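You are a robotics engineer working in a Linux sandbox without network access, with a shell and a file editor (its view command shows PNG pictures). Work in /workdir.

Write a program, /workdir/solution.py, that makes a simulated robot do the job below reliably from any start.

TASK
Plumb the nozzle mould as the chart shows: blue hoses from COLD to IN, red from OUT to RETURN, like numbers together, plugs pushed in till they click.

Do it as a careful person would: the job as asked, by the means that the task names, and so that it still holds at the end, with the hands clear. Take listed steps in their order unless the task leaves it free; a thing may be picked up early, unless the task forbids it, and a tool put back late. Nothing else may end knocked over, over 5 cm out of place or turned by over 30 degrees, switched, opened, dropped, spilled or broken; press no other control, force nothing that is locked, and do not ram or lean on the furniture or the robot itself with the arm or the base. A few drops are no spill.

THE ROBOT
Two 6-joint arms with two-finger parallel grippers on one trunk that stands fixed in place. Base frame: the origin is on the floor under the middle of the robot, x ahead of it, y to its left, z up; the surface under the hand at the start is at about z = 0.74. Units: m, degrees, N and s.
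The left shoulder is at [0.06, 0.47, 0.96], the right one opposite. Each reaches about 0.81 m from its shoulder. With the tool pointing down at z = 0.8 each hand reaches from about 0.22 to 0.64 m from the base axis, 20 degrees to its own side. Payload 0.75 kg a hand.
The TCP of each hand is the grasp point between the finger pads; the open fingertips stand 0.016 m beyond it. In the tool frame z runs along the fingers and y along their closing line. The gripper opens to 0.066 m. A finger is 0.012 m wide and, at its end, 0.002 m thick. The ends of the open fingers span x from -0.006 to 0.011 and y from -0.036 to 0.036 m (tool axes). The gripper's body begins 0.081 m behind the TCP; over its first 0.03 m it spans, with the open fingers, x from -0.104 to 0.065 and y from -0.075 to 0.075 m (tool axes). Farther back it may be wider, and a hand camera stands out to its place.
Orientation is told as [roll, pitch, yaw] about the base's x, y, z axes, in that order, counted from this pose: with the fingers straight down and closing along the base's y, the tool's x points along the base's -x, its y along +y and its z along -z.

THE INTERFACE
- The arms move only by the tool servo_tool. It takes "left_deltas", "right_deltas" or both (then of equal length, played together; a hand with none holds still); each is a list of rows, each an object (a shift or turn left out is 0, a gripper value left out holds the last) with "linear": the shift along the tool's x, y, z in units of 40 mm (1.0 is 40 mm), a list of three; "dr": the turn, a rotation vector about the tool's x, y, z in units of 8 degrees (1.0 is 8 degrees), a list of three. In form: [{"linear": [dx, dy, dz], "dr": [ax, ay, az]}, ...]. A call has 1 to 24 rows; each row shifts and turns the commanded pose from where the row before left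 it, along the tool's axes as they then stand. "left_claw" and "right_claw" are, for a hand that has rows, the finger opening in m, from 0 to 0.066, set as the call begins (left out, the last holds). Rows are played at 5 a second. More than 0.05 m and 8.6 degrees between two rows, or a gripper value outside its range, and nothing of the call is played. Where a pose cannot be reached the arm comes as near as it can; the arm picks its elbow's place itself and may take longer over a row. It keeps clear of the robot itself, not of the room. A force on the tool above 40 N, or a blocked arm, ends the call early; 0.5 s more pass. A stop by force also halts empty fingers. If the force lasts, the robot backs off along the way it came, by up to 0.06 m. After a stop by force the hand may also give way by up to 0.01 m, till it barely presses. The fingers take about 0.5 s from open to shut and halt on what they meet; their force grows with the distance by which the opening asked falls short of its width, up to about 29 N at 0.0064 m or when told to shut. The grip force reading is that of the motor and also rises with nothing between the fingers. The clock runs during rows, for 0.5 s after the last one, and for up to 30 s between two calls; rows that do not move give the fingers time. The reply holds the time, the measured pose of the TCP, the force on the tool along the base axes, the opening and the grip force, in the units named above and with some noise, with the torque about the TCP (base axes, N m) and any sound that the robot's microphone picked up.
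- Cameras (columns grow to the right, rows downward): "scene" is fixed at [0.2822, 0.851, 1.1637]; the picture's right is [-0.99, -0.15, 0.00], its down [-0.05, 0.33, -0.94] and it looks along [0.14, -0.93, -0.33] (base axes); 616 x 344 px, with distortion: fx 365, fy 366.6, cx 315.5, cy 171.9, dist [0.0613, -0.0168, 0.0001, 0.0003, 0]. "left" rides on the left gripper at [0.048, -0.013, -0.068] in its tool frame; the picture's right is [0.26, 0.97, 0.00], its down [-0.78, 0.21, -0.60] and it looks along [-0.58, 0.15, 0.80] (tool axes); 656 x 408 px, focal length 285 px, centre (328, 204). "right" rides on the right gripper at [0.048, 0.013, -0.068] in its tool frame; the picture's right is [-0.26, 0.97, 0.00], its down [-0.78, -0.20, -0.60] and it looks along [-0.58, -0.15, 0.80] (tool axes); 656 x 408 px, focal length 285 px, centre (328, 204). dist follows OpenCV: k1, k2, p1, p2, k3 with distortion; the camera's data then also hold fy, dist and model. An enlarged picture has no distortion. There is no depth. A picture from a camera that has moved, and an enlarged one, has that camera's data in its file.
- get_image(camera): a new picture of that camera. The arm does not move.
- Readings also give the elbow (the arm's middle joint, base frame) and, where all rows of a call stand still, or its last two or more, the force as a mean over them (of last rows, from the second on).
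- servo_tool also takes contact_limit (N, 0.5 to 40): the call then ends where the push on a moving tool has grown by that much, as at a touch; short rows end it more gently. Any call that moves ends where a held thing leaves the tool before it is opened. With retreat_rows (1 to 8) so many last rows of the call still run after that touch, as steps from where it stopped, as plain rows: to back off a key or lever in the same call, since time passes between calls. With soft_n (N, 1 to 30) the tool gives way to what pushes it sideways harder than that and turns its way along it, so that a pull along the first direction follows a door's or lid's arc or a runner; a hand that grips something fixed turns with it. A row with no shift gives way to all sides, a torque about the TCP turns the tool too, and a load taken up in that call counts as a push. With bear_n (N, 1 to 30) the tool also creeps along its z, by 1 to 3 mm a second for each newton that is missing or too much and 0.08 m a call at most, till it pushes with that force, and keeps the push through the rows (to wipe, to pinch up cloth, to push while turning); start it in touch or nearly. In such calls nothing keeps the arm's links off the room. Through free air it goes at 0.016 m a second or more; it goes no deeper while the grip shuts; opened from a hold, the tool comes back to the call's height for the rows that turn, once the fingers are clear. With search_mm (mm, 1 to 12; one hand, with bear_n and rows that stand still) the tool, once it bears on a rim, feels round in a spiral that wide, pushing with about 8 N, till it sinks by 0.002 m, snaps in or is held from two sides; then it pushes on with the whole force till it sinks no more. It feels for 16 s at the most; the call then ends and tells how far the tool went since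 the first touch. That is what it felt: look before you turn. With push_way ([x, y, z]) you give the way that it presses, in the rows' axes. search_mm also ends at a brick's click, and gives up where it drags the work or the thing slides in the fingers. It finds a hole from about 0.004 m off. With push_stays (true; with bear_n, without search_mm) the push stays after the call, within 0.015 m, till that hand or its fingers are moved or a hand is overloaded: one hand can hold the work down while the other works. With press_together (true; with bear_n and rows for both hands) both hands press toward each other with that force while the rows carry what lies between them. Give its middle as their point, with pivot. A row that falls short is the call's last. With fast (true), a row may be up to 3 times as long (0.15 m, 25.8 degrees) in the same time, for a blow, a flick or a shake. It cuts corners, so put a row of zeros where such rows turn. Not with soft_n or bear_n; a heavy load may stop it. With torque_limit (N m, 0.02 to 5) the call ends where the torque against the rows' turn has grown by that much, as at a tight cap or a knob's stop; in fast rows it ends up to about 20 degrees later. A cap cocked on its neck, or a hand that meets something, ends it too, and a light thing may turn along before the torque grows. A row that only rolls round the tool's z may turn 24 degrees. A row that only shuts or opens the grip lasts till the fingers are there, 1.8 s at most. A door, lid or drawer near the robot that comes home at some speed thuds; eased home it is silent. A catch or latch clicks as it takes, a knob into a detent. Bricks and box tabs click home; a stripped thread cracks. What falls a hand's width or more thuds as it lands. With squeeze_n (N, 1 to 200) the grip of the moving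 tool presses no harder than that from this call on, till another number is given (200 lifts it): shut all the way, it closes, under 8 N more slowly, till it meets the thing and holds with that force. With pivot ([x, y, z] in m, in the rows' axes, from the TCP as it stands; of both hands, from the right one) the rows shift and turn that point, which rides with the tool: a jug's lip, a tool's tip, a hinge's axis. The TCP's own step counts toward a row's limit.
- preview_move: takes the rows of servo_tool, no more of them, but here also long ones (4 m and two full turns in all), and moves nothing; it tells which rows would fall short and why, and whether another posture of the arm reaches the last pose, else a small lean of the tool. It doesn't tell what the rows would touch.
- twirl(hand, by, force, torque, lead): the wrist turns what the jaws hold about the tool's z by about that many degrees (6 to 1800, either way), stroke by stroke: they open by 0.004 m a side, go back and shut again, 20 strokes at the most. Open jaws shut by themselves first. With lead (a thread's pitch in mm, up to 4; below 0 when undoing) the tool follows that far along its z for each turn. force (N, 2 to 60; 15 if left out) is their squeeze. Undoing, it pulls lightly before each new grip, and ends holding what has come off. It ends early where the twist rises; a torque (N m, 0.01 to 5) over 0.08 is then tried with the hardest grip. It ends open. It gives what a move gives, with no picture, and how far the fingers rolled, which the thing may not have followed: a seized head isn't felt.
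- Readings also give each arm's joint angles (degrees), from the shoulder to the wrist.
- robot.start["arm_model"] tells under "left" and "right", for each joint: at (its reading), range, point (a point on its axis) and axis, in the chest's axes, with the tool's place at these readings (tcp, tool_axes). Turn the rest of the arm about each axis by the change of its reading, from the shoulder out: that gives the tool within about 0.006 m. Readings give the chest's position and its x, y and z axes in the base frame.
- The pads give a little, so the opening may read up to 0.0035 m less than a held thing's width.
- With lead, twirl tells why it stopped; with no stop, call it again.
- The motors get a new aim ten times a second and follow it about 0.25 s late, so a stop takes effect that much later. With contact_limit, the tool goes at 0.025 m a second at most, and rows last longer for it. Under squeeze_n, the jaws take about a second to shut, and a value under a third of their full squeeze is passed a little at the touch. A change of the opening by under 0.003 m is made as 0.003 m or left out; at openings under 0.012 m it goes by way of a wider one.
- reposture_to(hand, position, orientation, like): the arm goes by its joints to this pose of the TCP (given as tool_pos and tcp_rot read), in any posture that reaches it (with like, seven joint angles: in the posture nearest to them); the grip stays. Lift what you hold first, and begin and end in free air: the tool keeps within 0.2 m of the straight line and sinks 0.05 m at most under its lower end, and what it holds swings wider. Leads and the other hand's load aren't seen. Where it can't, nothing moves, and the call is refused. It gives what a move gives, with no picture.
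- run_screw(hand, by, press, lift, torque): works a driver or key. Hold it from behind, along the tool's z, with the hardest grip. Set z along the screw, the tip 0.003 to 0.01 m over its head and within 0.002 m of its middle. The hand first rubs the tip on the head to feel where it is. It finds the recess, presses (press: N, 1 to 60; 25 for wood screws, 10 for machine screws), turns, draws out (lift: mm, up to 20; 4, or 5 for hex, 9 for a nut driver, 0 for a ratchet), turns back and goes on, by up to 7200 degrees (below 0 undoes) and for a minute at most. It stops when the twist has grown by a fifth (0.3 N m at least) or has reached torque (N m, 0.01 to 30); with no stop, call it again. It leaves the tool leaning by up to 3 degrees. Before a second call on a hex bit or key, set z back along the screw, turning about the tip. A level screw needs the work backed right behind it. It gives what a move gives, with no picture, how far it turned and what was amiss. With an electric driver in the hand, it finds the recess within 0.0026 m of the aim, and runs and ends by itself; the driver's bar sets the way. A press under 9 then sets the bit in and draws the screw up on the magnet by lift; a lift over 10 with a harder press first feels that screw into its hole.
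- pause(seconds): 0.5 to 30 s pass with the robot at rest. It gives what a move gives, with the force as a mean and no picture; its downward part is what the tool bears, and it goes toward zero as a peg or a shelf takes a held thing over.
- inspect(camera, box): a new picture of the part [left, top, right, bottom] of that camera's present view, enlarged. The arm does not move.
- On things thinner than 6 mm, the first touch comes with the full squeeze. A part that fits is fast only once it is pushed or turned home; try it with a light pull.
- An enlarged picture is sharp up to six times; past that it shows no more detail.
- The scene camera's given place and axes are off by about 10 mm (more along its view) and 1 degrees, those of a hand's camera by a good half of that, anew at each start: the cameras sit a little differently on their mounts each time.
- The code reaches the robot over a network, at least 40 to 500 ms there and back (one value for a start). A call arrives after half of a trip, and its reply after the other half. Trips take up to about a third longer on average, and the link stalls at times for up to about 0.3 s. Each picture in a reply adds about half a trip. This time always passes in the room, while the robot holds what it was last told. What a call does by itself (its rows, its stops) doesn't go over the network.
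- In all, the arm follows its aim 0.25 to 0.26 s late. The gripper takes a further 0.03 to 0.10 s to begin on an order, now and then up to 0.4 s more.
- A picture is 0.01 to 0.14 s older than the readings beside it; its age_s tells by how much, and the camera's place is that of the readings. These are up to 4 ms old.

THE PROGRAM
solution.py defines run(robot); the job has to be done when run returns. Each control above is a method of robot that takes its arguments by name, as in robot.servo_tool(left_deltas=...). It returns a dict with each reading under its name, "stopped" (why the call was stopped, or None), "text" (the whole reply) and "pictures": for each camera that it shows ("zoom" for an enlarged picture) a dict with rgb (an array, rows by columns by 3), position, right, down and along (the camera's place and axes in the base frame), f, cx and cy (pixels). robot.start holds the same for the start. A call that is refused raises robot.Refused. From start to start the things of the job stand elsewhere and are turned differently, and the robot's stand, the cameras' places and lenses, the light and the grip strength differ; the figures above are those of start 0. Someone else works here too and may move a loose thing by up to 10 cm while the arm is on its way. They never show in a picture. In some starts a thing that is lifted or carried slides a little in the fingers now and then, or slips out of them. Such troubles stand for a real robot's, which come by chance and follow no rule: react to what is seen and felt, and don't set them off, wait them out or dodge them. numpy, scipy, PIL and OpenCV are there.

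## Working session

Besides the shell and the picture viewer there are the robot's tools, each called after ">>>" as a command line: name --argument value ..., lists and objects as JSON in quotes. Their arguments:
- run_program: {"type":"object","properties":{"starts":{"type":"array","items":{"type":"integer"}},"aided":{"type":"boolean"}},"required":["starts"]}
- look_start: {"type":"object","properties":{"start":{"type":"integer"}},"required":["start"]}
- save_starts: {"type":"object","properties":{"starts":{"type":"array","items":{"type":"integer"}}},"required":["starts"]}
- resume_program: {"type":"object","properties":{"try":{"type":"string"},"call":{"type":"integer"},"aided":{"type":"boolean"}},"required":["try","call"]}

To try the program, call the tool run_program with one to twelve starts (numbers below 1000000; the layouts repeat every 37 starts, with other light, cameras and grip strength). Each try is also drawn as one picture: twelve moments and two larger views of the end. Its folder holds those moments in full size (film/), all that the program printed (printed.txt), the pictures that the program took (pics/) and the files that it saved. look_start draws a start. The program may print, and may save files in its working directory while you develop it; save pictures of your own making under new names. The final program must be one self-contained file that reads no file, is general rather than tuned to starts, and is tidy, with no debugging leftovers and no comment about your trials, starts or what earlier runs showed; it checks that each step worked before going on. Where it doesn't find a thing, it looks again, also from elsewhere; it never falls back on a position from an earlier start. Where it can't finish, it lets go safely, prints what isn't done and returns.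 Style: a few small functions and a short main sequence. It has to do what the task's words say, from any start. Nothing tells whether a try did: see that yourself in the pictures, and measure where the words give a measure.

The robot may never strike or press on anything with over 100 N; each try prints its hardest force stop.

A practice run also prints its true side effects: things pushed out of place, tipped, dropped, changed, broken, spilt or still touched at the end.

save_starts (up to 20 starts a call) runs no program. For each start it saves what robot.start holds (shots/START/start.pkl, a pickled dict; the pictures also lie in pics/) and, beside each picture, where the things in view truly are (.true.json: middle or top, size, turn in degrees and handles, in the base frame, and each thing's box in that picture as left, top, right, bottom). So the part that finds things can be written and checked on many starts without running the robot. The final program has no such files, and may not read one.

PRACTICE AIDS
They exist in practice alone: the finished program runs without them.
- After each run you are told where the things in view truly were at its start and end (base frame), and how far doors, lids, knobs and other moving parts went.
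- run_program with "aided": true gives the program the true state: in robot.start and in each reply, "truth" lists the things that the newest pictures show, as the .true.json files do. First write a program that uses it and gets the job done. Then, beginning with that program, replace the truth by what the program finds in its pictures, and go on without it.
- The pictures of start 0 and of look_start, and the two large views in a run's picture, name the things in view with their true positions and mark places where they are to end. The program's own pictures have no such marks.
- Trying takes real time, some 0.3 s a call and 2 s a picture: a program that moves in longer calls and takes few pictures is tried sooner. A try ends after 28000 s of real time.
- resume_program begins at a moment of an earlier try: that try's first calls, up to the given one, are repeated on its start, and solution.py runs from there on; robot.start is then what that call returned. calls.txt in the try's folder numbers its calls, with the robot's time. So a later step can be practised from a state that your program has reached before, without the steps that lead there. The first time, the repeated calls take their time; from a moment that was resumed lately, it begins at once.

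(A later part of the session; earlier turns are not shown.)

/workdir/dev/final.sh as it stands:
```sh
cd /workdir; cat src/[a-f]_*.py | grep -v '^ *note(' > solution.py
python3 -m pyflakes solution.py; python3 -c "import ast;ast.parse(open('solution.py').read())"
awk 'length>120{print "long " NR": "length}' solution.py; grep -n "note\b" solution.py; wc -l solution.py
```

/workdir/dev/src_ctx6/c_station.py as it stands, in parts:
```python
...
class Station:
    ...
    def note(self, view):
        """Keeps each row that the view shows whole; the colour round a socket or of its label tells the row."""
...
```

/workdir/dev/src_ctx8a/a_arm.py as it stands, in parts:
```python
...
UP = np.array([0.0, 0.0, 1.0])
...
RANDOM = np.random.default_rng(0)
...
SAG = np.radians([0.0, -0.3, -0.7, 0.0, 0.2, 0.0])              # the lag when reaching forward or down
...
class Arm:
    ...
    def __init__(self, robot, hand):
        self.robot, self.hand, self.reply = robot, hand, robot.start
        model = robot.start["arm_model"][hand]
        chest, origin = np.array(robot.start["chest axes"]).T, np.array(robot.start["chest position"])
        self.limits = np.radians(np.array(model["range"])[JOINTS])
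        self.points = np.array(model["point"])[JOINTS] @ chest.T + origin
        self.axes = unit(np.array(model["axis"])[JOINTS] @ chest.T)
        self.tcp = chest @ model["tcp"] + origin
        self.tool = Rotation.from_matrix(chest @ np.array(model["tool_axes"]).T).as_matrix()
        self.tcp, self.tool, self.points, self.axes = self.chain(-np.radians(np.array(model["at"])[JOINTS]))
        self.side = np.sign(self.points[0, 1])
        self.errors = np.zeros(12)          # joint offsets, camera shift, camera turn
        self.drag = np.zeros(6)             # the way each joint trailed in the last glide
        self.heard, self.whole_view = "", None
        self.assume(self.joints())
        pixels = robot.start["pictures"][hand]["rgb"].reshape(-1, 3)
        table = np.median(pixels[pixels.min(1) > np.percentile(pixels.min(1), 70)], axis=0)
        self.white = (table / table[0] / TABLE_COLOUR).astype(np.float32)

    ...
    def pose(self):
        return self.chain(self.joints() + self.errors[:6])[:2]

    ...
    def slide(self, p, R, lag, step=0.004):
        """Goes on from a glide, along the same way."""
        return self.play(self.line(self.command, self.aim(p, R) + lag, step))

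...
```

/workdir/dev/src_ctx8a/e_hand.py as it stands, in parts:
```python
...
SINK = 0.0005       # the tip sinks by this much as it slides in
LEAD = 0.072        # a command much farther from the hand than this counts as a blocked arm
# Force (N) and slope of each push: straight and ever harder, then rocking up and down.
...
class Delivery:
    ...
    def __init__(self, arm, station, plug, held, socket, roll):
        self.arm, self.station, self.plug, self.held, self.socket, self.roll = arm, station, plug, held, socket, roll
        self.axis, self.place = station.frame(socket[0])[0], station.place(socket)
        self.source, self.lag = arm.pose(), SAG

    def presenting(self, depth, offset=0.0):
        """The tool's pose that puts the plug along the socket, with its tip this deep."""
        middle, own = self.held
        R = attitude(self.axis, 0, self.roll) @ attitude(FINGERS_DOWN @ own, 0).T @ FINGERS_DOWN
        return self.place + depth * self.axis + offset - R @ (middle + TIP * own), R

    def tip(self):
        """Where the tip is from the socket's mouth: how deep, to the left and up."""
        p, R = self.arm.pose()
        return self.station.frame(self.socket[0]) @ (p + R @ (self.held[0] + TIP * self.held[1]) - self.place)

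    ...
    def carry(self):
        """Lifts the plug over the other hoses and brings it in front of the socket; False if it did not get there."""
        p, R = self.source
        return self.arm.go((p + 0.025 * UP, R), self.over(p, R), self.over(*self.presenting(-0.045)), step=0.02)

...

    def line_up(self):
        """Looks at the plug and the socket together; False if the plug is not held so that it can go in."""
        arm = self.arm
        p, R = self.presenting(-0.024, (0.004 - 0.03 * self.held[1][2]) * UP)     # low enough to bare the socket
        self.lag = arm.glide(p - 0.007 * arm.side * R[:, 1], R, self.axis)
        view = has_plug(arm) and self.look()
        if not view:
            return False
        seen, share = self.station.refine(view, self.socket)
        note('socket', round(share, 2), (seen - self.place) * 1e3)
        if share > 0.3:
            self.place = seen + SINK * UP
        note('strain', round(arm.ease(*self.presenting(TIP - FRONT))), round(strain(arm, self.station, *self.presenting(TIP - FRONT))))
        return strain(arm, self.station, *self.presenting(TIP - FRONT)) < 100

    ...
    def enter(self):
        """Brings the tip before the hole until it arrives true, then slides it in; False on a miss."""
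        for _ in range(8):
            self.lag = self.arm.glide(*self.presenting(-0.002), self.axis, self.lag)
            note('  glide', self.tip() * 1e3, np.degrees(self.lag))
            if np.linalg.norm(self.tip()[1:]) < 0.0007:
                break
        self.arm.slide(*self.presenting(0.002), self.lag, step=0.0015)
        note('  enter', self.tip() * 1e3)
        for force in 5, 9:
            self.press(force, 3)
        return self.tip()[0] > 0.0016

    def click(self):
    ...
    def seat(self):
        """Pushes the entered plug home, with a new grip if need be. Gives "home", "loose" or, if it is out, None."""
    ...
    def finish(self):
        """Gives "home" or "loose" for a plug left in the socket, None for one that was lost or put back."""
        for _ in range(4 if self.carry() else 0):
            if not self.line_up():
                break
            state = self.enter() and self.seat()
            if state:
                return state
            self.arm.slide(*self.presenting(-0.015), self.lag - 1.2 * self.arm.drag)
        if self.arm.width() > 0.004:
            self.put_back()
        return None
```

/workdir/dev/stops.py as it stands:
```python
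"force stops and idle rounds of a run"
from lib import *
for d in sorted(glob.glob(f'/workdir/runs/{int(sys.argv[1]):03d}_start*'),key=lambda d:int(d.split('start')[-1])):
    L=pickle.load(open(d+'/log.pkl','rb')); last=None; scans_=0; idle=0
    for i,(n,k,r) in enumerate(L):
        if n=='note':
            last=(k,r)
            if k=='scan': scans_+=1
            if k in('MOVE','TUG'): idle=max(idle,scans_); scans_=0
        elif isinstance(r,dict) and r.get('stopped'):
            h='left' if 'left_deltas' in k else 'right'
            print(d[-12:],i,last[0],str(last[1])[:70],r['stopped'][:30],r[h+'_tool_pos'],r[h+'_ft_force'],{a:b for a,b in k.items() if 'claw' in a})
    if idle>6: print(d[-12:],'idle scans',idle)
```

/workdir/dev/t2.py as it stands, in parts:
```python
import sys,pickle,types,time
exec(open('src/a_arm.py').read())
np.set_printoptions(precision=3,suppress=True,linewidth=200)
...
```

```bash
cd /workdir; python3 - <<'E'
import re
p='src/a_arm.py'; s=open(p).read()
s=s.replace("""        self.heard, self.whole_view = "", None
""","""        self.farther = 0.0                  # how much farther off than they look the sockets have been felt to be
        self.heard, self.whole_view = "", None
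""")
open(p,'w').write(s)
p='src/e_hand.py'; s=open(p).read()
def rep(a,b):
    global s
    assert s.count(a)==1,a
    s=s.replace(a,b)
rep("""LEAD = 0.072 ""","""RIM = 0.0011        # a tip that misses the hole gets this deep
LEAD = 0.072 """)
rep("""        self.source, self.lag = arm.pose(), SAG
""","""        self.source, self.lag, self.seen = arm.pose(), SAG, self.place
""")
rep("""    def line_up(self):
        \"\"\"Looks at the plug and the socket together; False if the plug is not held so that it can go in.\"\"\"""",
"""    def line_up(self, scatter):
        \"\"\"Looks at plug and socket together and takes aim, off by about scatter; False if the hold will not do.\"\"\"""")
rep("""        if share > 0.3:
            self.place = seen + SINK * UP
""","""        self.seen = seen if share > 0.3 else self.seen
        sight, aside = self.seen - view.origin, np.cross(RANDOM.normal(0, scatter, 3), self.axis)
        self.place = self.seen + arm.farther * sight / (sight @ self.axis) + aside + SINK * UP
""")
rep("""then slides it in; False on a miss.\"\"\"""","""then slides it in; gives how deep it got.\"\"\"""")
rep("""        return self.tip()[0] > 0.0016
""","""        return self.tip()[0]
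""")
rep("""        for _ in range(4 if self.carry() else 0):
            if not self.line_up():
                break
            state = self.enter() and self.seat()
            if state:
                return state
            self.arm.slide(*self.presenting(-0.015), self.lag - 1.2 * self.arm.drag)
""","""        for scatter in (0, 0, 0.0005, 0.0005) if self.carry() else ():
            if not self.line_up(scatter):
                break
            depth = self.enter()
            state = depth > RIM + 0.0005 and self.seat()
            if state:
                return state
            self.arm.slide(*self.presenting(-0.015), self.lag - 1.2 * self.arm.drag)
            if abs(depth) < 0.003:          # it met the rim, which tells how far off the socket truly is
                self.arm.farther += 0.6 * (depth - RIM)
                note('  farther', self.arm.farther * 1e3)
""")
open(p,'w').write(s)
E
sh dev/build.sh; sed -n '/^DIP/,/def press/p' src/e_hand.py | grep -v note | tail -22; awk 'length>120{print FILENAME, FNR, length}' src/[a-f]_*.py | head; grep -v '^ *note(' src/e_hand.py | awk 'length>120'
```

```text
            plug.middle, plug.axis = p + R @ self.held[0], R @ self.held[1]
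            share = plug.locate(view, (0.003 * scale, 0.0007, 0.0025 * scale, 0.015, 0.12 * scale), held=True)
            if share > 0.5:
                self.held = R.T @ (plug.middle - p), R.T @ plug.axis
                return view
        return None

    def line_up(self, scatter):
        """Looks at plug and socket together and takes aim, off by about scatter; False if the hold will not do."""
        arm = self.arm
        p, R = self.presenting(-0.024, (0.004 - 0.03 * self.held[1][2]) * UP)     # low enough to bare the socket
        self.lag = arm.glide(p - 0.007 * arm.side * R[:, 1], R, self.axis)
        view = has_plug(arm) and self.look()
        if not view:
            return False
        seen, share = self.station.refine(view, self.socket)
        self.seen = seen if share > 0.3 else self.seen
        sight, aside = self.seen - view.origin, np.cross(RANDOM.normal(0, scatter, 3), self.axis)
        self.place = self.seen + arm.farther * sight / (sight @ self.axis) + aside + SINK * UP
        return strain(arm, self.station, *self.presenting(TIP - FRONT)) < 100

    def press(self, force, rows, learn=0.0, slope=0.0):
src/e_hand.py 187 133
src/e_hand.py 206 135
src/e_hand.py 221 220
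src/f_job.py 162 129
```

>>> run_program --starts '[1002,140,1010,1011,1012,1013,1014,1015]' --aided false

```text
start 1002: the program ran to its end; ended at 1314 s after 697 calls; force stops 0; side effects: none; picture: runs/052_start1002/film.png
truly, at the start (base frame, m): blue hose middle [0.4, 0.245, 0.748]; blue hose plug middle [0.432, 0.425, 0.748], turned -41.0 degrees; blue hose plug middle [0.508, 0.097, 0.748], turned -113.0 degrees; blue hose middle [0.33, 0.157, 0.747]; blue hose plug middle [0.402, 0.327, 0.748], turned -53.0 degrees; blue hose plug middle [0.396, -0.017, 0.748], turned -131.0 degrees; blue hose middle [0.439, 0.207, 0.745]; blue hose plug middle [0.514, 0.377, 0.748], turned -55.0 degrees; blue hose plug middle [0.491, 0.024, 0.748], turned -140.0 degrees; red hose middle [0.323, -0.195, 0.747]; red hose plug middle [0.325, -0.008, 0.748], turned -29.0 degrees; red hose middle [0.439, -0.358, 0.745]; red hose plug middle [0.523, -0.19, 0.748], turned -55.0 degrees; red hose middle [0.418, -0.216, 0.751]; red hose plug middle [0.453, -0.035, 0.748], turned -40.0 degrees; red hose plug middle [0.51, -0.38, 0.748], turned -120.0 degrees
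truly, at the end (base frame, m): blue hose middle [0.453, 0.176, 0.778]; blue hose plug middle [0.545, 0.3, 0.79], turned -91.0 degrees; blue hose plug middle [0.545, 0.053, 0.79], turned -91.0 degrees; blue hose middle [0.453, 0.086, 0.782]; blue hose plug middle [0.545, 0.21, 0.79], turned -90.0 degrees; blue hose plug middle [0.545, -0.038, 0.79], turned -90.0 degrees; blue hose middle [0.454, 0.132, 0.774]; blue hose plug middle [0.544, 0.255, 0.79], turned -91.0 degrees; blue hose plug middle [0.545, 0.008, 0.79], turned -92.0 degrees; red hose middle [0.453, -0.207, 0.779]; red hose plug middle [0.545, -0.083, 0.79], turned -90.0 degrees; red hose plug middle [0.545, -0.33, 0.79], turned -89.0 degrees; red hose middle [0.454, -0.297, 0.776]; red hose plug middle [0.545, -0.173, 0.79], turned -89.0 degrees; red hose plug middle [0.545, -0.42, 0.79], turned -90.0 degrees; red hose middle [0.451, -0.248, 0.786]
calls 1084 real 1065 cpu 209

start 140: the program ran to its end; ended at 1075 s after 578 calls; force stops 0; side effects: none; picture: runs/052_start140/film.png
truly, at the start (base frame, m): blue hose middle [0.446, 0.206, 0.748]; blue hose plug middle [0.502, 0.386, 0.748], turned -45.0 degrees; blue hose plug middle [0.516, 0.03, 0.748], turned -132.0 degrees; blue hose middle [0.347, 0.158, 0.745]; blue hose plug middle [0.407, 0.336, 0.748], turned -47.0 degrees; blue hose plug middle [0.418, -0.015, 0.748], turned -129.0 degrees; blue hose middle [0.431, 0.12, 0.745]; blue hose plug middle [0.475, 0.301, 0.748], turned -42.0 degrees; blue hose plug middle [0.52, -0.045, 0.748], turned -125.0 degrees; red hose middle [0.315, -0.283, 0.745]; red hose plug middle [0.383, -0.109, 0.748], turned -50.0 degrees; red hose plug middle [0.378, -0.46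, 0.748], turned -132.0 degrees; red hose middle [0.418, -0.337, 0.745]; red hose plug middle [0.491, -0.163, 0.748], turned -50.0 degrees; red hose plug middle [0.48, -0.509, 0.748], turned -128.0 degrees; red hose middle [0.408, -0.256, 0.748]
truly, at the end (base frame, m): blue hose middle [0.453, 0.177, 0.778]; blue hose plug middle [0.545, 0.3, 0.79], turned -91.0 degrees; blue hose plug middle [0.545, 0.053, 0.79], turned -91.0 degrees; blue hose middle [0.453, 0.086, 0.782]; blue hose plug middle [0.544, 0.21, 0.79], turned -91.0 degrees; blue hose plug middle [0.545, -0.038, 0.79], turned -89.0 degrees; blue hose middle [0.454, 0.132, 0.774]; blue hose plug middle [0.545, 0.255, 0.79], turned -90.0 degrees; blue hose plug middle [0.545, 0.008, 0.79], turned -91.0 degrees; red hose middle [0.452, -0.207, 0.783]; red hose plug middle [0.545, -0.083, 0.79], turned -88.0 degrees; red hose plug middle [0.545, -0.33, 0.79], turned -90.0 degrees; red hose middle [0.454, -0.296, 0.777]; red hose plug middle [0.545, -0.173, 0.79], turned -89.0 degrees; red hose plug middle [0.544, -0.42, 0.79], turned -90.0 degrees; red hose middle [0.453, -0.251, 0.78]
calls 862 real 954 cpu 211

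start 1010: the program ran to its end; ended at 992 s after 552 calls; force stops 0; side effects: none; picture: runs/052_start1010/film.png
truly, at the start (base frame, m): blue hose middle [0.431, 0.175, 0.748]; blue hose plug middle [0.47, 0.356, 0.748], turned -43.0 degrees; blue hose plug middle [0.524, 0.012, 0.748], turned -124.0 degrees; blue hose middle [0.297, 0.174, 0.745]; blue hose plug middle [0.402, 0.329, 0.748], turned -62.0 degrees; blue hose plug middle [0.321, -0.012, 0.748], turned -144.0 degrees; blue hose middle [0.431, 0.179, 0.745]; blue hose plug middle [0.523, 0.344, 0.748], turned -56.0 degrees; blue hose plug middle [0.474, -0.001, 0.748], turned -135.0 degrees; red hose middle [0.265, -0.246, 0.744]; red hose plug middle [0.363, -0.086, 0.748], turned -60.0 degrees; red hose plug middle [0.296, -0.431, 0.748], turned -142.0 degrees; red hose middle [0.439, -0.368, 0.745]; red hose plug middle [0.501, -0.192, 0.748], turned -48.0 degrees; red hose plug middle [0.508, -0.543, 0.748], turned -130.0 degrees; red hose middle [0.389, -0.303, 0.747]
truly, at the end (base frame, m): blue hose middle [0.453, 0.177, 0.778]; blue hose plug middle [0.545, 0.3, 0.79], turned -90.0 degrees; blue hose plug middle [0.544, 0.053, 0.79], turned -91.0 degrees; blue hose middle [0.453, 0.131, 0.781]; blue hose plug middle [0.545, 0.255, 0.79], turned -90.0 degrees; blue hose plug middle [0.545, 0.008, 0.79], turned -91.0 degrees; blue hose middle [0.454, 0.087, 0.773]; blue hose plug middle [0.545, 0.21, 0.79], turned -90.0 degrees; blue hose plug middle [0.544, -0.037, 0.79], turned -92.0 degrees; red hose middle [0.453, -0.206, 0.783]; red hose plug middle [0.545, -0.083, 0.79], turned -90.0 degrees; red hose plug middle [0.545, -0.33, 0.79], turned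 -90.0 degrees; red hose middle [0.454, -0.296, 0.776]; red hose plug middle [0.545, -0.173, 0.79], turned -89.0 degrees; red hose plug middle [0.545, -0.42, 0.79], turned -90.0 degrees; red hose middle [0.453, -0.251, 0.78]
calls 842 real 922 cpu 201

start 1011: the program ran to its end; ended at 1016 s after 549 calls; force stops 0; side effects: none; picture: runs/052_start1011/film.png
truly, at the start (base frame, m): blue hose middle [0.429, 0.269, 0.749]; blue hose plug middle [0.487, 0.448, 0.748], turned -46.0 degrees; blue hose plug middle [0.503, 0.097, 0.748], turned -128.0 degrees; blue hose middle [0.301, 0.164, 0.745]; blue hose plug middle [0.4, 0.323, 0.748], turned -60.0 degrees; blue hose plug middle [0.332, -0.021, 0.748], turned -142.0 degrees; blue hose middle [0.41, 0.177, 0.745]; blue hose plug middle [0.467, 0.356, 0.748], turned -46.0 degrees; blue hose plug middle [0.485, 0.005, 0.748], turned -128.0 degrees; red hose middle [0.244, -0.259, 0.743]; red hose plug middle [0.301, -0.08, 0.748], turned -46.0 degrees; red hose plug middle [0.319, -0.431, 0.748], turned -128.0 degrees; red hose middle [0.428, -0.358, 0.745]; red hose plug middle [0.484, -0.184, 0.748], turned -49.0 degrees; red hose plug middle [0.518, -0.517, 0.748], turned -119.0 degrees; red hose middle [0.424, -0.229, 0.748]
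truly, at the end (base frame, m): blue hose middle [0.453, 0.175, 0.783]; blue hose plug middle [0.545, 0.053, 0.79], turned -90.0 degrees; blue hose middle [0.453, 0.086, 0.784]; blue hose plug middle [0.545, 0.21, 0.79], turned -90.0 degrees; blue hose plug middle [0.545, -0.038, 0.79], turned -89.0 degrees; blue hose middle [0.454, 0.132, 0.777]; blue hose plug middle [0.545, 0.008, 0.79], turned -92.0 degrees; red hose middle [0.452, -0.207, 0.783]; red hose plug middle [0.545, -0.083, 0.79], turned -89.0 degrees; red hose plug middle [0.544, -0.33, 0.79], turned -90.0 degrees; red hose middle [0.454, -0.296, 0.776]; red hose plug middle [0.545, -0.173, 0.79], turned -90.0 degrees; red hose plug middle [0.545, -0.42, 0.79], turned -90.0 degrees; red hose middle [0.453, -0.251, 0.779]; red hose plug middle [0.545, -0.128, 0.79], turned -90.0 degrees; red hose plug middle [0.545, -0.375, 0.79], turned -89.0 degrees
calls 836 real 898 cpu 191

start 1012: the program ran to its end; ended at 1165 s after 623 calls; force stops 0; side effects: none; picture: runs/052_start1012/film.png
truly, at the start (base frame, m): blue hose middle [0.3, 0.16, 0.752]; blue hose plug middle [0.337, 0.336, 0.748], turned -45.0 degrees; blue hose plug middle [0.408, 0.016, 0.748], turned -110.0 degrees; blue hose middle [0.317, 0.193, 0.747]; blue hose plug middle [0.431, 0.338, 0.748], turned -69.0 degrees; blue hose plug middle [0.34, 0.01, 0.748], turned -142.0 degrees; blue hose middle [0.324, 0.113, 0.745]; blue hose plug middle [0.418, 0.276, 0.748], turned -58.0 degrees; blue hose plug middle [0.362, -0.069, 0.748], turned -138.0 degrees; red hose middle [0.274, -0.386, 0.745]; red hose plug middle [0.384, -0.232, 0.748], turned -62.0 degrees; red hose plug middle [0.292, -0.57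, 0.748], turned -143.0 degrees; red hose middle [0.258, -0.314, 0.748]; red hose plug middle [0.34, -0.152, 0.748], turned -60.0 degrees; red hose plug middle [0.317, -0.49, 0.748], turned -133.0 degrees; red hose middle [0.252, -0.27, 0.749]
truly, at the end (base frame, m): blue hose middle [0.353, 0.126, 0.782]; blue hose plug middle [0.445, 0.25, 0.79], turned -90.0 degrees; blue hose plug middle [0.445, 0.002, 0.79], turned -90.0 degrees; blue hose middle [0.353, 0.081, 0.778]; blue hose plug middle [0.445, 0.205, 0.79], turned -90.0 degrees; blue hose plug middle [0.444, -0.042, 0.79], turned -91.0 degrees; blue hose middle [0.354, 0.036, 0.775]; blue hose plug middle [0.445, 0.16, 0.79], turned -90.0 degrees; blue hose plug middle [0.445, -0.088, 0.79], turned -90.0 degrees; red hose middle [0.354, -0.347, 0.775]; red hose plug middle [0.445, -0.223, 0.79], turned -89.0 degrees; red hose plug middle [0.444, -0.47, 0.79], turned -90.0 degrees; red hose middle [0.353, -0.302, 0.78]; red hose plug middle [0.445, -0.178, 0.79], turned -89.0 degrees; red hose plug middle [0.444, -0.425, 0.79], turned -90.0 degrees; red hose middle [0.352, -0.257, 0.784]
REFUSED reposture_to it found no way there; nothing moved
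calls 917 real 998 cpu 225

start 1013: the program ran to its end; ended at 1338 s after 598 calls; force stops 0; side effects: none; picture: runs/052_start1013/film.png
truly, at the start (base frame, m): blue hose middle [0.421, 0.171, 0.754]; blue hose plug middle [0.453, 0.355, 0.748], turned -38.0 degrees; blue hose plug middle [0.517, 0.009, 0.748], turned -120.0 degrees; blue hose middle [0.354, 0.113, 0.745]; blue hose plug middle [0.417, 0.29, 0.748], turned -48.0 degrees; blue hose plug middle [0.423, -0.061, 0.748], turned -130.0 degrees; blue hose middle [0.448, 0.12, 0.745]; blue hose plug middle [0.51, 0.297, 0.748], turned -48.0 degrees; blue hose plug middle [0.517, -0.054, 0.748], turned -130.0 degrees; red hose middle [0.448, -0.402, 0.745]; red hose plug middle [0.517, -0.229, 0.748], turned -50.0 degrees; red hose plug middle [0.515, -0.575, 0.748], turned -129.0 degrees; red hose middle [0.37, -0.335, 0.745]; red hose plug middle [0.436, -0.159, 0.748], turned -49.0 degrees; red hose plug middle [0.436, -0.511, 0.748], turned -131.0 degrees; red hose middle [0.431, -0.318, 0.748]
truly, at the end (base frame, m): blue hose middle [0.453, 0.129, 0.785]; blue hose plug middle [0.545, 0.25, 0.79], turned -91.0 degrees; blue hose plug middle [0.545, 0.003, 0.79], turned -91.0 degrees; blue hose middle [0.453, 0.036, 0.784]; blue hose plug middle [0.545, 0.16, 0.79], turned -91.0 degrees; blue hose plug middle [0.545, -0.088, 0.79], turned -90.0 degrees; blue hose middle [0.454, 0.081, 0.777]; blue hose plug middle [0.545, 0.205, 0.79], turned -90.0 degrees; blue hose plug middle [0.544, -0.043, 0.79], turned -89.0 degrees; red hose middle [0.454, -0.347, 0.777]; red hose plug middle [0.545, -0.223, 0.79], turned -89.0 degrees; red hose plug middle [0.545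, -0.47, 0.79], turned -89.0 degrees; red hose middle [0.452, -0.257, 0.785]; red hose plug middle [0.545, -0.133, 0.79], turned -90.0 degrees; red hose plug middle [0.545, -0.38, 0.79], turned -90.0 degrees; red hose middle [0.453, -0.301, 0.781]
calls 907 real 1056 cpu 236

start 1014: the program ran to its end; ended at 1113 s after 588 calls; force stops 0; side effects: none; picture: runs/052_start1014/film.png
truly, at the start (base frame, m): blue hose middle [0.344, 0.362, 0.747]; blue hose plug middle [0.402, 0.533, 0.748], turned -52.0 degrees; blue hose plug middle [0.43, 0.198, 0.748], turned -123.0 degrees; blue hose middle [0.308, 0.265, 0.749]; blue hose plug middle [0.395, 0.43, 0.748], turned -56.0 degrees; blue hose plug middle [0.357, 0.087, 0.748], turned -135.0 degrees; blue hose middle [0.371, 0.262, 0.745]; blue hose plug middle [0.43, 0.439, 0.748], turned -46.0 degrees; blue hose plug middle [0.448, 0.094, 0.748], turned -124.0 degrees; red hose middle [0.346, -0.274, 0.748]; red hose plug middle [0.448, -0.115, 0.748], turned -60.0 degrees; red hose plug middle [0.37, -0.459, 0.748], turned -143.0 degrees; red hose middle [0.277, -0.196, 0.747]; red hose plug middle [0.345, -0.026, 0.748], turned -51.0 degrees; red hose plug middle [0.358, -0.355, 0.748], turned -118.0 degrees; red hose middle [0.355, -0.212, 0.745]
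truly, at the end (base frame, m): blue hose middle [0.404, 0.275, 0.777]; blue hose plug middle [0.495, 0.4, 0.79], turned -90.0 degrees; blue hose plug middle [0.495, 0.153, 0.79], turned -91.0 degrees; blue hose middle [0.403, 0.187, 0.781]; blue hose plug middle [0.495, 0.31, 0.79], turned -91.0 degrees; blue hose plug middle [0.495, 0.063, 0.79], turned -91.0 degrees; blue hose middle [0.405, 0.232, 0.774]; blue hose plug middle [0.495, 0.355, 0.79], turned -90.0 degrees; blue hose plug middle [0.495, 0.108, 0.79], turned -91.0 degrees; red hose middle [0.403, -0.195, 0.778]; red hose plug middle [0.495, -0.073, 0.79], turned -90.0 degrees; red hose plug middle [0.495, -0.32, 0.79], turned -90.0 degrees; red hose middle [0.402, -0.107, 0.782]; red hose plug middle [0.495, 0.017, 0.79], turned -88.0 degrees; red hose plug middle [0.495, -0.23, 0.79], turned -89.0 degrees; red hose middle [0.404, -0.152, 0.774]
calls 887 real 968 cpu 204

start 1015: the program ran to its end; ended at 1273 s after 616 calls; force stops 0; side effects: none; picture: runs/052_start1015/film.png
truly, at the start (base frame, m): blue hose middle [0.313, 0.26, 0.749]; blue hose plug middle [0.291, 0.44, 0.748], turned -24.0 degrees; blue hose plug middle [0.462, 0.155, 0.748], turned -94.0 degrees; blue hose middle [0.32, 0.268, 0.745]; blue hose plug middle [0.388, 0.442, 0.748], turned -50.0 degrees; blue hose plug middle [0.385, 0.091, 0.748], turned -134.0 degrees; blue hose middle [0.393, 0.245, 0.745]; blue hose plug middle [0.463, 0.419, 0.748], turned -51.0 degrees; blue hose plug middle [0.454, 0.068, 0.748], turned -132.0 degrees; red hose middle [0.411, -0.285, 0.745]; red hose plug middle [0.453, -0.102, 0.748], turned -42.0 degrees; red hose plug middle [0.493, -0.452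, 0.748], turned -124.0 degrees; red hose middle [0.294, -0.172, 0.745]; red hose plug middle [0.372, 0.0, 0.748], turned -51.0 degrees; red hose plug middle [0.348, -0.348, 0.748], turned -131.0 degrees; red hose middle [0.261, -0.121, 0.748]
truly, at the end (base frame, m): blue hose middle [0.402, 0.276, 0.782]; blue hose plug middle [0.494, 0.4, 0.79], turned -90.0 degrees; blue hose plug middle [0.495, 0.153, 0.79], turned -91.0 degrees; blue hose middle [0.403, 0.187, 0.778]; blue hose plug middle [0.495, 0.31, 0.79], turned -90.0 degrees; blue hose plug middle [0.495, 0.063, 0.79], turned -91.0 degrees; blue hose middle [0.404, 0.232, 0.775]; blue hose plug middle [0.495, 0.355, 0.79], turned -90.0 degrees; blue hose plug middle [0.495, 0.108, 0.79], turned -91.0 degrees; red hose middle [0.407, -0.199, 0.782]; red hose plug middle [0.495, -0.073, 0.79], turned -89.0 degrees; red hose plug middle [0.495, -0.32, 0.79], turned -90.0 degrees; red hose middle [0.403, -0.153, 0.779]; red hose plug middle [0.495, -0.028, 0.79], turned -89.0 degrees; red hose plug middle [0.495, -0.275, 0.79], turned -91.0 degrees; red hose middle [0.405, -0.1, 0.781]
calls 911 real 998 cpu 216
```

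```bash
cd /workdir; python3 dev/sumr.py 52; cd dev; python3 stops.py 52; grep -H "farther" ../runs/052_*/notes.txt | cut -c9-80; grep "MOVE\|enter\|push 9 \|farther\|DONE" ../runs/052_start1002/notes.txt | cut -c1-75 | sed -n '/(3, /,$p'
```

```text
140 : 22 21 10 11 20 12 01 00 02 30 31 32
1002 : 22 21 20' 11 10 12 01 02 00 [685 31 e4 f21  home] [797 32 e4 f23  home] [913 30 e0 f  None3] [952 30 e0 f  None3] [991 30 e0 f  None3] 30
1010 : 22 21 20 12 10 11 02 00 01 30 31 32
1011 : 22 21 20 11 10 12 01 00 02 30 31 32
1012 : 12 22 [245 21 e0 f  None3] 21 20 [437 11 e0 f  None3] 11 10 02 01 00 30 31 32
1013 : 22 21 20 11 12 <434 b5 m51> 10 01 00 02 30 31' 32
1014 : 11 21 10 22' 12 20 02 01 00 31 30 32
1015 : 10 11 22 21 12 20 01 02 00 31 {777 TUG 236} p5.9 32 30
52_start1012 257   grip (14.5, 33.2, array([-8.2927, -2.0211, 15.8522])) stopped in row 8 (right hand): [0.3402, -0.168, 0.8264] [0.4, 0.3, 1.1] {}
52_start1012 448   grip (14.5, 33.0, array([-8.1923, -0.4069, 13.9848])) stopped in row 8 (left hand):  [0.3448, 0.0032, 0.8218] [1.5, -2.1, 1.3] {}
052_start1002/notes.txt:278   farther 0.10621449279798427
052_start1002/notes.txt:712   farther -0.022136147176147713
052_start1002/notes.txt:727   farther 0.14406883043155205
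052_start1002/notes.txt:742   farther -0.9304617456507595
052_start1002/notes.txt:830   farther -1.4858881343054309
052_start1002/notes.txt:845   farther -1.7703036713647222
052_start1002/notes.txt:860   farther -2.3895534286799047
052_start1013/notes.txt:816   farther -0.2219115087519392
052_start1014/notes.txt:347   farther 0.035331686212472554
685 MOVE 89 [ 0.503 -0.371  0.749] (3, 1) right 20 0 0
706   enter [-0.9  0.1 -1.1]
710   push 9 0 [ 0.9  0.6 -0.2] [ 0.1 -0.1] [-5.1, 0.9, -0.6]  
712   farther -0.022136147176147713
721   enter [-0.1  0.5  0.3]
725   push 9 0 [1.4 0.7 0.5] [ 0.2 -0.3] [-11.9, -1.1, 1.2]  
727   farther 0.14406883043155205
736   enter [-1.   0.  -1.5]
740   push 9 0 [-0.7  0.1 -1.7] [ 0.  -0.4] [-18.6, -3.0, 2.5]  
742   farther -0.9304617456507595
761   enter [ 0.5  0.4 -0.2]
765   push 9 0 [2.2 0.7 0.1] [ 0.  -0.1] [-13.0, -0.5, 2.9]  
779 DONE home
797 MOVE 18 [ 0.482 -0.474  0.748] (3, 2) right 20 0 0
824   enter [-0.2  0.3 -0.4]
828   push 9 0 [ 0.2  0.3 -0.3] [ 0.  -0.4] [-8.9, 1.2, 6.7]  
830   farther -1.4858881343054309
839   enter [ 0.2  0.2 -1.1]
843   push 9 0 [ 0.6  0.4 -0.9] [-0.  -0.3] [-15.2, 0.1, 1.7]  
845   farther -1.7703036713647222
854   enter [-0.2  0.6 -0.6]
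858   push 9 0 [ 0.1  0.6 -0.7] [ 0.1 -0.6] [-12.5, 0.5, 7.1]  
860   farther -2.3895534286799047
873   enter [ 0.9  0.4 -0.6]
877   push 9 0 [ 3.2  1.  -0.4] [ 0.1 -0.2] [-13.4, 0.5, 1.4]  
895 DONE home
913 MOVE 91 [ 0.457 -0.271  0.747] (3, 0) right 15 -7 0
934 DONE None
952 MOVE 151 [ 0.456 -0.281  0.748] (3, 0) right 15 -7 0
973 DONE None
991 MOVE 106 [ 0.456 -0.293  0.748] (3, 0) right 20 -7 0
1014 DONE None
1032 MOVE 112 [ 0.459 -0.305  0.747] (3, 0) right 15 -7 0
1057   enter [ 1.8 -0.5 -0.5]
1061   push 9 0 [ 3.7 -0.1 -0.2] [ 0.1 -0.1] [-14.5, -2.1, 2.5]  
1079 DONE homeTraceback (most recent call last):
  File "/workdir/dev/stops.py", line 12, in <module>
    print(d[-12:],i,last[0],str(last[1])[:70],r['stopped'][:30],r[h+'_tool_pos'],r[h+'_ft_force'],{a:b for a,b in k.items() if 'claw' in a})
                    ~~~~^^^
TypeError: 'NoneType' object is not subscriptable
```

```bash
cd /workdir; cp -r src dev/src_ctx9a; sh dev/final.sh 2>&1 | grep -v pyflakes; cp solution.py dev/solution_final_b.py; diff dev/solution_final_a.py solution.py; md5sum solution.py
```

```text
1281 solution.py
93a94
>         self.farther = 0.0                  # how much farther off than they look the sockets have been felt to be
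939a941
> RIM = 0.0011        # a tip that misses the hole gets this deep
952c954
<         self.source, self.lag = arm.pose(), SAG
---
>         self.source, self.lag, self.seen = arm.pose(), SAG, self.place
990,991c992,993
<     def line_up(self):
<         """Looks at the plug and the socket together; False if the plug is not held so that it can go in."""
---
>     def line_up(self, scatter):
>         """Looks at plug and socket together and takes aim, off by about scatter; False if the hold will not do."""
999,1000c1001,1003
<         if share > 0.3:
<             self.place = seen + SINK * UP
---
>         self.seen = seen if share > 0.3 else self.seen
>         sight, aside = self.seen - view.origin, np.cross(RANDOM.normal(0, scatter, 3), self.axis)
>         self.place = self.seen + arm.farther * sight / (sight @ self.axis) + aside + SINK * UP
1017c1020
<         """Brings the tip before the hole until it arrives true, then slides it in; False on a miss."""
---
>         """Brings the tip before the hole until it arrives true, then slides it in; gives how deep it got."""
1025c1028
<         return self.tip()[0] > 0.0016
---
>         return self.tip()[0]
1055,1056c1058,1059
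<         for _ in range(4 if self.carry() else 0):
<             if not self.line_up():
---
>         for scatter in (0, 0, 0.0005, 0.0005) if self.carry() else ():
>             if not self.line_up(scatter):
1058c1061,1062
<             state = self.enter() and self.seat()
---
>             depth = self.enter()
>             state = depth > RIM + 0.0005 and self.seat()
1061a1066,1067
>             if abs(depth) < 0.003:          # it met the rim, which tells how far off the socket truly is
>                 self.arm.farther += 0.6 * (depth - RIM)
f26759796ce23d3e8e161f4e232e4468  solution.py
```

>>> run_program --starts '[2001,2005,2009,2013,2017,2021,2025,2029]' --aided false

```text
start 2001: the program ran to its end; ended at 1045 s after 556 calls; force stops 0; side effects: none; picture: runs/053_start2001/film.png
truly, at the start (base frame, m): blue hose middle [0.4, 0.245, 0.748]; blue hose plug middle [0.432, 0.425, 0.748], turned -41.0 degrees; blue hose plug middle [0.508, 0.097, 0.748], turned -113.0 degrees; blue hose middle [0.33, 0.157, 0.747]; blue hose plug middle [0.402, 0.327, 0.748], turned -53.0 degrees; blue hose plug middle [0.396, -0.017, 0.748], turned -131.0 degrees; blue hose middle [0.439, 0.207, 0.745]; blue hose plug middle [0.514, 0.377, 0.748], turned -55.0 degrees; blue hose plug middle [0.491, 0.024, 0.748], turned -140.0 degrees; red hose middle [0.323, -0.195, 0.747]; red hose plug middle [0.325, -0.008, 0.748], turned -29.0 degrees; red hose plug middle [0.446, -0.334, 0.748], turned -109.0 degrees; red hose middle [0.439, -0.358, 0.745]; red hose plug middle [0.523, -0.19, 0.748], turned -55.0 degrees; red hose plug middle [0.486, -0.539, 0.748], turned -137.0 degrees; red hose middle [0.418, -0.216, 0.751]
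truly, at the end (base frame, m): blue hose middle [0.453, 0.176, 0.779]; blue hose plug middle [0.545, 0.3, 0.79], turned -91.0 degrees; blue hose plug middle [0.545, 0.053, 0.79], turned -91.0 degrees; blue hose middle [0.453, 0.086, 0.782]; blue hose plug middle [0.545, 0.21, 0.79], turned -90.0 degrees; blue hose plug middle [0.545, -0.037, 0.79], turned -90.0 degrees; blue hose middle [0.454, 0.132, 0.775]; blue hose plug middle [0.545, 0.255, 0.79], turned -91.0 degrees; blue hose plug middle [0.545, 0.008, 0.79], turned -92.0 degrees; red hose middle [0.453, -0.208, 0.78]; red hose plug middle [0.545, -0.083, 0.79], turned -89.0 degrees; red hose plug middle [0.545, -0.33, 0.79], turned -89.0 degrees; red hose middle [0.454, -0.297, 0.776]; red hose plug middle [0.545, -0.173, 0.79], turned -89.0 degrees; red hose plug middle [0.545, -0.42, 0.79], turned -89.0 degrees; red hose middle [0.453, -0.249, 0.79]

start 2005: the program ran to its end; ended at 1423 s after 637 calls; force stops 0; side effects: none; picture: runs/053_start2005/film.png
truly, at the start (base frame, m): blue hose middle [0.369, 0.215, 0.752]; blue hose plug middle [0.429, 0.392, 0.748], turned -47.0 degrees; blue hose plug middle [0.44, 0.042, 0.748], turned -129.0 degrees; blue hose middle [0.29, 0.08, 0.745]; blue hose plug middle [0.345, 0.259, 0.748], turned -46.0 degrees; blue hose plug middle [0.366, -0.092, 0.748], turned -128.0 degrees; blue hose middle [0.382, 0.128, 0.745]; blue hose plug middle [0.422, 0.311, 0.748], turned -41.0 degrees; blue hose plug middle [0.472, -0.036, 0.748], turned -123.0 degrees; red hose middle [0.235, -0.348, 0.745]; red hose plug middle [0.289, -0.169, 0.748], turned -45.0 degrees; red hose plug middle [0.312, -0.519, 0.748], turned -127.0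 degrees; red hose middle [0.3, -0.341, 0.745]; red hose plug middle [0.36, -0.163, 0.748], turned -47.0 degrees; red hose plug middle [0.371, -0.514, 0.748], turned -129.0 degrees; red hose middle [0.395, -0.266, 0.745]
truly, at the end (base frame, m): blue hose middle [0.402, 0.127, 0.786]; blue hose plug middle [0.495, 0.25, 0.79], turned -90.0 degrees; blue hose plug middle [0.495, 0.003, 0.79], turned -91.0 degrees; blue hose middle [0.403, 0.036, 0.779]; blue hose plug middle [0.495, -0.088, 0.79], turned -90.0 degrees; blue hose middle [0.404, 0.081, 0.776]; blue hose plug middle [0.495, -0.043, 0.79], turned -90.0 degrees; red hose middle [0.402, -0.257, 0.782]; red hose plug middle [0.495, -0.133, 0.79], turned -90.0 degrees; red hose plug middle [0.494, -0.38, 0.79], turned -90.0 degrees; red hose middle [0.403, -0.301, 0.779]; red hose plug middle [0.495, -0.178, 0.79], turned -90.0 degrees; red hose plug middle [0.495, -0.425, 0.79], turned -90.0 degrees; red hose middle [0.404, -0.346, 0.776]; red hose plug middle [0.495, -0.223, 0.79], turned -90.0 degrees; red hose plug middle [0.495, -0.47, 0.79], turned -90.0 degrees

start 2009: the program ran to its end; ended at 1026 s after 547 calls; force stops 0; side effects: none; picture: runs/053_start2009/film.png
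truly, at the start (base frame, m): blue hose middle [0.431, 0.175, 0.748]; blue hose plug middle [0.47, 0.356, 0.748], turned -43.0 degrees; blue hose plug middle [0.524, 0.012, 0.748], turned -124.0 degrees; blue hose middle [0.297, 0.174, 0.745]; blue hose plug middle [0.402, 0.329, 0.748], turned -62.0 degrees; blue hose plug middle [0.321, -0.012, 0.748], turned -144.0 degrees; blue hose middle [0.431, 0.179, 0.745]; blue hose plug middle [0.523, 0.343, 0.748], turned -56.0 degrees; blue hose plug middle [0.474, -0.001, 0.748], turned -135.0 degrees; red hose middle [0.265, -0.246, 0.744]; red hose plug middle [0.363, -0.087, 0.748], turned -60.0 degrees; red hose plug middle [0.296, -0.431, 0.748], turned -142.0 degrees; red hose middle [0.439, -0.368, 0.745]; red hose plug middle [0.501, -0.192, 0.748], turned -48.0 degrees; red hose plug middle [0.508, -0.543, 0.748], turned -130.0 degrees; red hose middle [0.389, -0.303, 0.747]
truly, at the end (base frame, m): blue hose middle [0.453, 0.177, 0.778]; blue hose plug middle [0.544, 0.3, 0.79], turned -91.0 degrees; blue hose plug middle [0.545, 0.053, 0.79], turned -91.0 degrees; blue hose middle [0.453, 0.131, 0.782]; blue hose plug middle [0.544, 0.255, 0.79], turned -90.0 degrees; blue hose plug middle [0.545, 0.007, 0.79], turned -90.0 degrees; blue hose middle [0.454, 0.087, 0.774]; blue hose plug middle [0.545, 0.21, 0.79], turned -90.0 degrees; blue hose plug middle [0.544, -0.037, 0.79], turned -92.0 degrees; red hose middle [0.453, -0.207, 0.783]; red hose plug middle [0.545, -0.083, 0.79], turned -90.0 degrees; red hose plug middle [0.545, -0.33, 0.79], turned -90.0 degrees; red hose middle [0.453, -0.296, 0.776]; red hose plug middle [0.545, -0.173, 0.79], turned -90.0 degrees; red hose plug middle [0.544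, -0.42, 0.79], turned -90.0 degrees; red hose middle [0.453, -0.251, 0.78]

start 2013: the program ran to its end; ended at 1162 s after 586 calls; force stops 0; side effects: none; picture: runs/053_start2013/film.png
truly, at the start (base frame, m): blue hose middle [0.344, 0.362, 0.747]; blue hose plug middle [0.402, 0.533, 0.748], turned -52.0 degrees; blue hose plug middle [0.43, 0.198, 0.748], turned -123.0 degrees; blue hose middle [0.308, 0.265, 0.749]; blue hose plug middle [0.395, 0.43, 0.748], turned -56.0 degrees; blue hose plug middle [0.357, 0.087, 0.748], turned -135.0 degrees; blue hose middle [0.371, 0.262, 0.745]; blue hose plug middle [0.43, 0.439, 0.748], turned -46.0 degrees; blue hose plug middle [0.448, 0.094, 0.748], turned -124.0 degrees; red hose middle [0.346, -0.274, 0.748]; red hose plug middle [0.448, -0.115, 0.748], turned -60.0 degrees; red hose plug middle [0.37, -0.459, 0.748], turned -143.0 degrees; red hose middle [0.277, -0.196, 0.747]; red hose plug middle [0.345, -0.026, 0.748], turned -51.0 degrees; red hose plug middle [0.358, -0.355, 0.748], turned -118.0 degrees; red hose middle [0.355, -0.212, 0.745]
truly, at the end (base frame, m): blue hose middle [0.404, 0.275, 0.778]; blue hose plug middle [0.495, 0.4, 0.79], turned -90.0 degrees; blue hose plug middle [0.495, 0.153, 0.79], turned -90.0 degrees; blue hose middle [0.403, 0.187, 0.781]; blue hose plug middle [0.495, 0.31, 0.79], turned -91.0 degrees; blue hose plug middle [0.495, 0.063, 0.79], turned -91.0 degrees; blue hose middle [0.404, 0.232, 0.774]; blue hose plug middle [0.495, 0.355, 0.79], turned -90.0 degrees; blue hose plug middle [0.495, 0.108, 0.79], turned -91.0 degrees; red hose middle [0.403, -0.195, 0.778]; red hose plug middle [0.495, -0.073, 0.79],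 turned -90.0 degrees; red hose plug middle [0.495, -0.32, 0.79], turned -90.0 degrees; red hose middle [0.403, -0.106, 0.781]; red hose plug middle [0.495, 0.017, 0.79], turned -89.0 degrees; red hose plug middle [0.495, -0.23, 0.79], turned -90.0 degrees; red hose middle [0.404, -0.152, 0.773]

start 2017: the program ran to its end; ended at 987 s after 551 calls; force stops 0; side effects: none; picture: runs/053_start2017/film.png
truly, at the start (base frame, m): blue hose middle [0.382, 0.172, 0.752]; blue hose plug middle [0.452, 0.347, 0.748], turned -50.0 degrees; blue hose plug middle [0.444, -0.004, 0.748], turned -132.0 degrees; blue hose middle [0.311, 0.117, 0.745]; blue hose plug middle [0.385, 0.29, 0.748], turned -52.0 degrees; blue hose plug middle [0.369, -0.061, 0.748], turned -134.0 degrees; blue hose middle [0.39, 0.087, 0.745]; blue hose plug middle [0.444, 0.267, 0.748], turned -45.0 degrees; blue hose plug middle [0.468, -0.083, 0.748], turned -127.0 degrees; red hose middle [0.327, -0.39, 0.747]; red hose plug middle [0.434, -0.238, 0.748], turned -66.0 degrees; red hose plug middle [0.348, -0.576, 0.748], turned -144.0 degrees; red hose middle [0.235, -0.272, 0.746]; red hose plug middle [0.281, -0.093, 0.748], turned -43.0 degrees; red hose plug middle [0.329, -0.429, 0.748], turned -117.0 degrees; red hose middle [0.403, -0.332, 0.745]
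truly, at the end (base frame, m): blue hose middle [0.403, 0.124, 0.782]; blue hose plug middle [0.495, 0.25, 0.79], turned -90.0 degrees; blue hose plug middle [0.495, 0.003, 0.79], turned -91.0 degrees; blue hose middle [0.403, 0.036, 0.783]; blue hose plug middle [0.495, 0.16, 0.79], turned -90.0 degrees; blue hose plug middle [0.495, -0.087, 0.79], turned -90.0 degrees; blue hose middle [0.404, 0.081, 0.776]; blue hose plug middle [0.495, 0.205, 0.79], turned -90.0 degrees; blue hose plug middle [0.495, -0.043, 0.79], turned -90.0 degrees; red hose middle [0.404, -0.346, 0.778]; red hose plug middle [0.495, -0.223, 0.79], turned -90.0 degrees; red hose plug middle [0.495, -0.47, 0.79], turned -90.0 degrees; red hose middle [0.403, -0.302, 0.782]; red hose plug middle [0.495, -0.178, 0.79], turned -90.0 degrees; red hose plug middle [0.495, -0.425, 0.79], turned -90.0 degrees; red hose middle [0.405, -0.256, 0.774]

start 2021: the program ran to its end; ended at 1191 s after 579 calls; force stops 1, the hardest at 40 N; side effects: none; picture: runs/053_start2021/film.png
truly, at the start (base frame, m): blue hose middle [0.458, 0.257, 0.749]; blue hose plug middle [0.558, 0.412, 0.748], turned -61.0 degrees; blue hose plug middle [0.484, 0.069, 0.748], turned -143.0 degrees; blue hose middle [0.358, 0.167, 0.745]; blue hose plug middle [0.423, 0.343, 0.748], turned -49.0 degrees; blue hose plug middle [0.425, -0.008, 0.748], turned -131.0 degrees; blue hose middle [0.423, 0.169, 0.745]; blue hose plug middle [0.481, 0.347, 0.748], turned -46.0 degrees; blue hose plug middle [0.497, -0.004, 0.748], turned -128.0 degrees; red hose middle [0.443, -0.366, 0.753]; red hose plug middle [0.521, -0.195, 0.748], turned -53.0 degrees; red hose plug middle [0.494, -0.545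, 0.748], turned -135.0 degrees; red hose middle [0.348, -0.288, 0.745]; red hose plug middle [0.398, -0.107, 0.748], turned -44.0 degrees; red hose plug middle [0.428, -0.457, 0.748], turned -126.0 degrees; red hose middle [0.431, -0.247, 0.745]
truly, at the end (base frame, m): blue hose middle [0.453, 0.179, 0.78]; blue hose plug middle [0.544, 0.3, 0.79], turned -90.0 degrees; blue hose plug middle [0.545, 0.053, 0.79], turned -91.0 degrees; blue hose middle [0.453, 0.086, 0.782]; blue hose plug middle [0.545, 0.21, 0.79], turned -90.0 degrees; blue hose plug middle [0.545, -0.037, 0.79], turned -90.0 degrees; blue hose middle [0.454, 0.132, 0.774]; blue hose plug middle [0.544, 0.255, 0.79], turned -91.0 degrees; blue hose plug middle [0.545, 0.008, 0.79], turned -92.0 degrees; red hose middle [0.453, -0.298, 0.783]; red hose plug middle [0.545, -0.173, 0.79], turned -89.0 degrees; red hose plug middle [0.544, -0.42, 0.79], turned -90.0 degrees; red hose middle [0.452, -0.206, 0.782]; red hose plug middle [0.545, -0.083, 0.79], turned -90.0 degrees; red hose plug middle [0.544, -0.33, 0.79], turned -90.0 degrees; red hose middle [0.454, -0.251, 0.774]

start 2025: the program ran to its end; ended at 1045 s after 600 calls; force stops 0; side effects: none; picture: runs/053_start2025/film.png
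truly, at the start (base frame, m): blue hose middle [0.273, 0.042, 0.745]; blue hose plug middle [0.304, 0.227, 0.748], turned -38.0 degrees; blue hose plug middle [0.371, -0.118, 0.748], turned -120.0 degrees; blue hose middle [0.415, 0.139, 0.745]; blue hose plug middle [0.455, 0.318, 0.748], turned -45.0 degrees; blue hose plug middle [0.508, -0.026, 0.748], turned -125.0 degrees; blue hose middle [0.423, 0.084, 0.748]; blue hose plug middle [0.491, 0.256, 0.748], turned -51.0 degrees; blue hose plug middle [0.495, -0.085, 0.748], turned -126.0 degrees; red hose middle [0.424, -0.404, 0.749]; red hose plug middle [0.519, -0.245, 0.748], turned -59.0 degrees; red hose plug middle [0.469, -0.581, 0.748], turned -133.0 degrees; red hose middle [0.395, -0.345, 0.748]; red hose plug middle [0.444, -0.171, 0.748], turned -49.0 degrees; red hose plug middle [0.491, -0.503, 0.748], turned -119.0 degrees; red hose middle [0.391, -0.384, 0.745]
truly, at the end (base frame, m): blue hose middle [0.453, -0.014, 0.783]; blue hose plug middle [0.545, 0.11, 0.79], turned -90.0 degrees; blue hose plug middle [0.545, -0.138, 0.79], turned -90.0 degrees; blue hose middle [0.454, 0.077, 0.776]; blue hose plug middle [0.545, 0.2, 0.79], turned -91.0 degrees; blue hose plug middle [0.544, -0.047, 0.79], turned -92.0 degrees; blue hose middle [0.453, 0.031, 0.78]; blue hose plug middle [0.545, 0.155, 0.79], turned -90.0 degrees; blue hose plug middle [0.545, -0.093, 0.79], turned -90.0 degrees; red hose middle [0.454, -0.397, 0.778]; red hose plug middle [0.545, -0.273, 0.79], turned -90.0 degrees; red hose plug middle [0.544, -0.52, 0.79], turned -91.0 degrees; red hose middle [0.454, -0.308, 0.778]; red hose plug middle [0.545, -0.183, 0.79], turned -89.0 degrees; red hose plug middle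 [0.545, -0.43, 0.79], turned -90.0 degrees; red hose middle [0.453, -0.35, 0.778]

start 2029: the program ran to its end; ended at 1187 s after 600 calls; force stops 0; side effects: none; picture: runs/053_start2029/film.png
truly, at the start (base frame, m): blue hose middle [0.343, 0.18, 0.747]; blue hose plug middle [0.332, 0.358, 0.748], turned -31.0 degrees; blue hose plug middle [0.488, 0.069, 0.748], turned -97.0 degrees; blue hose middle [0.346, 0.155, 0.748]; blue hose plug middle [0.414, 0.33, 0.748], turned -50.0 degrees; blue hose plug middle [0.409, -0.022, 0.748], turned -133.0 degrees; blue hose middle [0.418, 0.138, 0.745]; blue hose plug middle [0.487, 0.313, 0.748], turned -49.0 degrees; blue hose plug middle [0.484, -0.035, 0.748], turned -128.0 degrees; red hose middle [0.418, -0.394, 0.751]; red hose plug middle [0.452, -0.21, 0.748], turned -39.0 degrees; red hose plug middle [0.511, -0.557, 0.748], turned -121.0 degrees; red hose middle [0.35, -0.304, 0.745]; red hose plug middle [0.407, -0.125, 0.748], turned -46.0 degrees; red hose plug middle [0.424, -0.476, 0.748], turned -128.0 degrees; red hose middle [0.451, -0.328, 0.745]
truly, at the end (base frame, m): blue hose middle [0.453, 0.176, 0.778]; blue hose plug middle [0.545, 0.3, 0.79], turned -91.0 degrees; blue hose plug middle [0.545, 0.053, 0.79], turned -91.0 degrees; blue hose middle [0.453, 0.086, 0.782]; blue hose plug middle [0.545, 0.21, 0.79], turned -90.0 degrees; blue hose plug middle [0.545, -0.038, 0.79], turned -89.0 degrees; blue hose middle [0.454, 0.131, 0.774]; blue hose plug middle [0.545, 0.255, 0.79], turned -90.0 degrees; blue hose plug middle [0.545, 0.008, 0.79], turned -91.0 degrees; red hose middle [0.454, -0.297, 0.78]; red hose plug middle [0.545, -0.173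, 0.79], turned -90.0 degrees; red hose plug middle [0.545, -0.42, 0.79], turned -90.0 degrees; red hose middle [0.452, -0.207, 0.783]; red hose plug middle [0.545, -0.083, 0.79], turned -90.0 degrees; red hose plug middle [0.545, -0.33, 0.79], turned -90.0 degrees; red hose middle [0.453, -0.254, 0.78]
```

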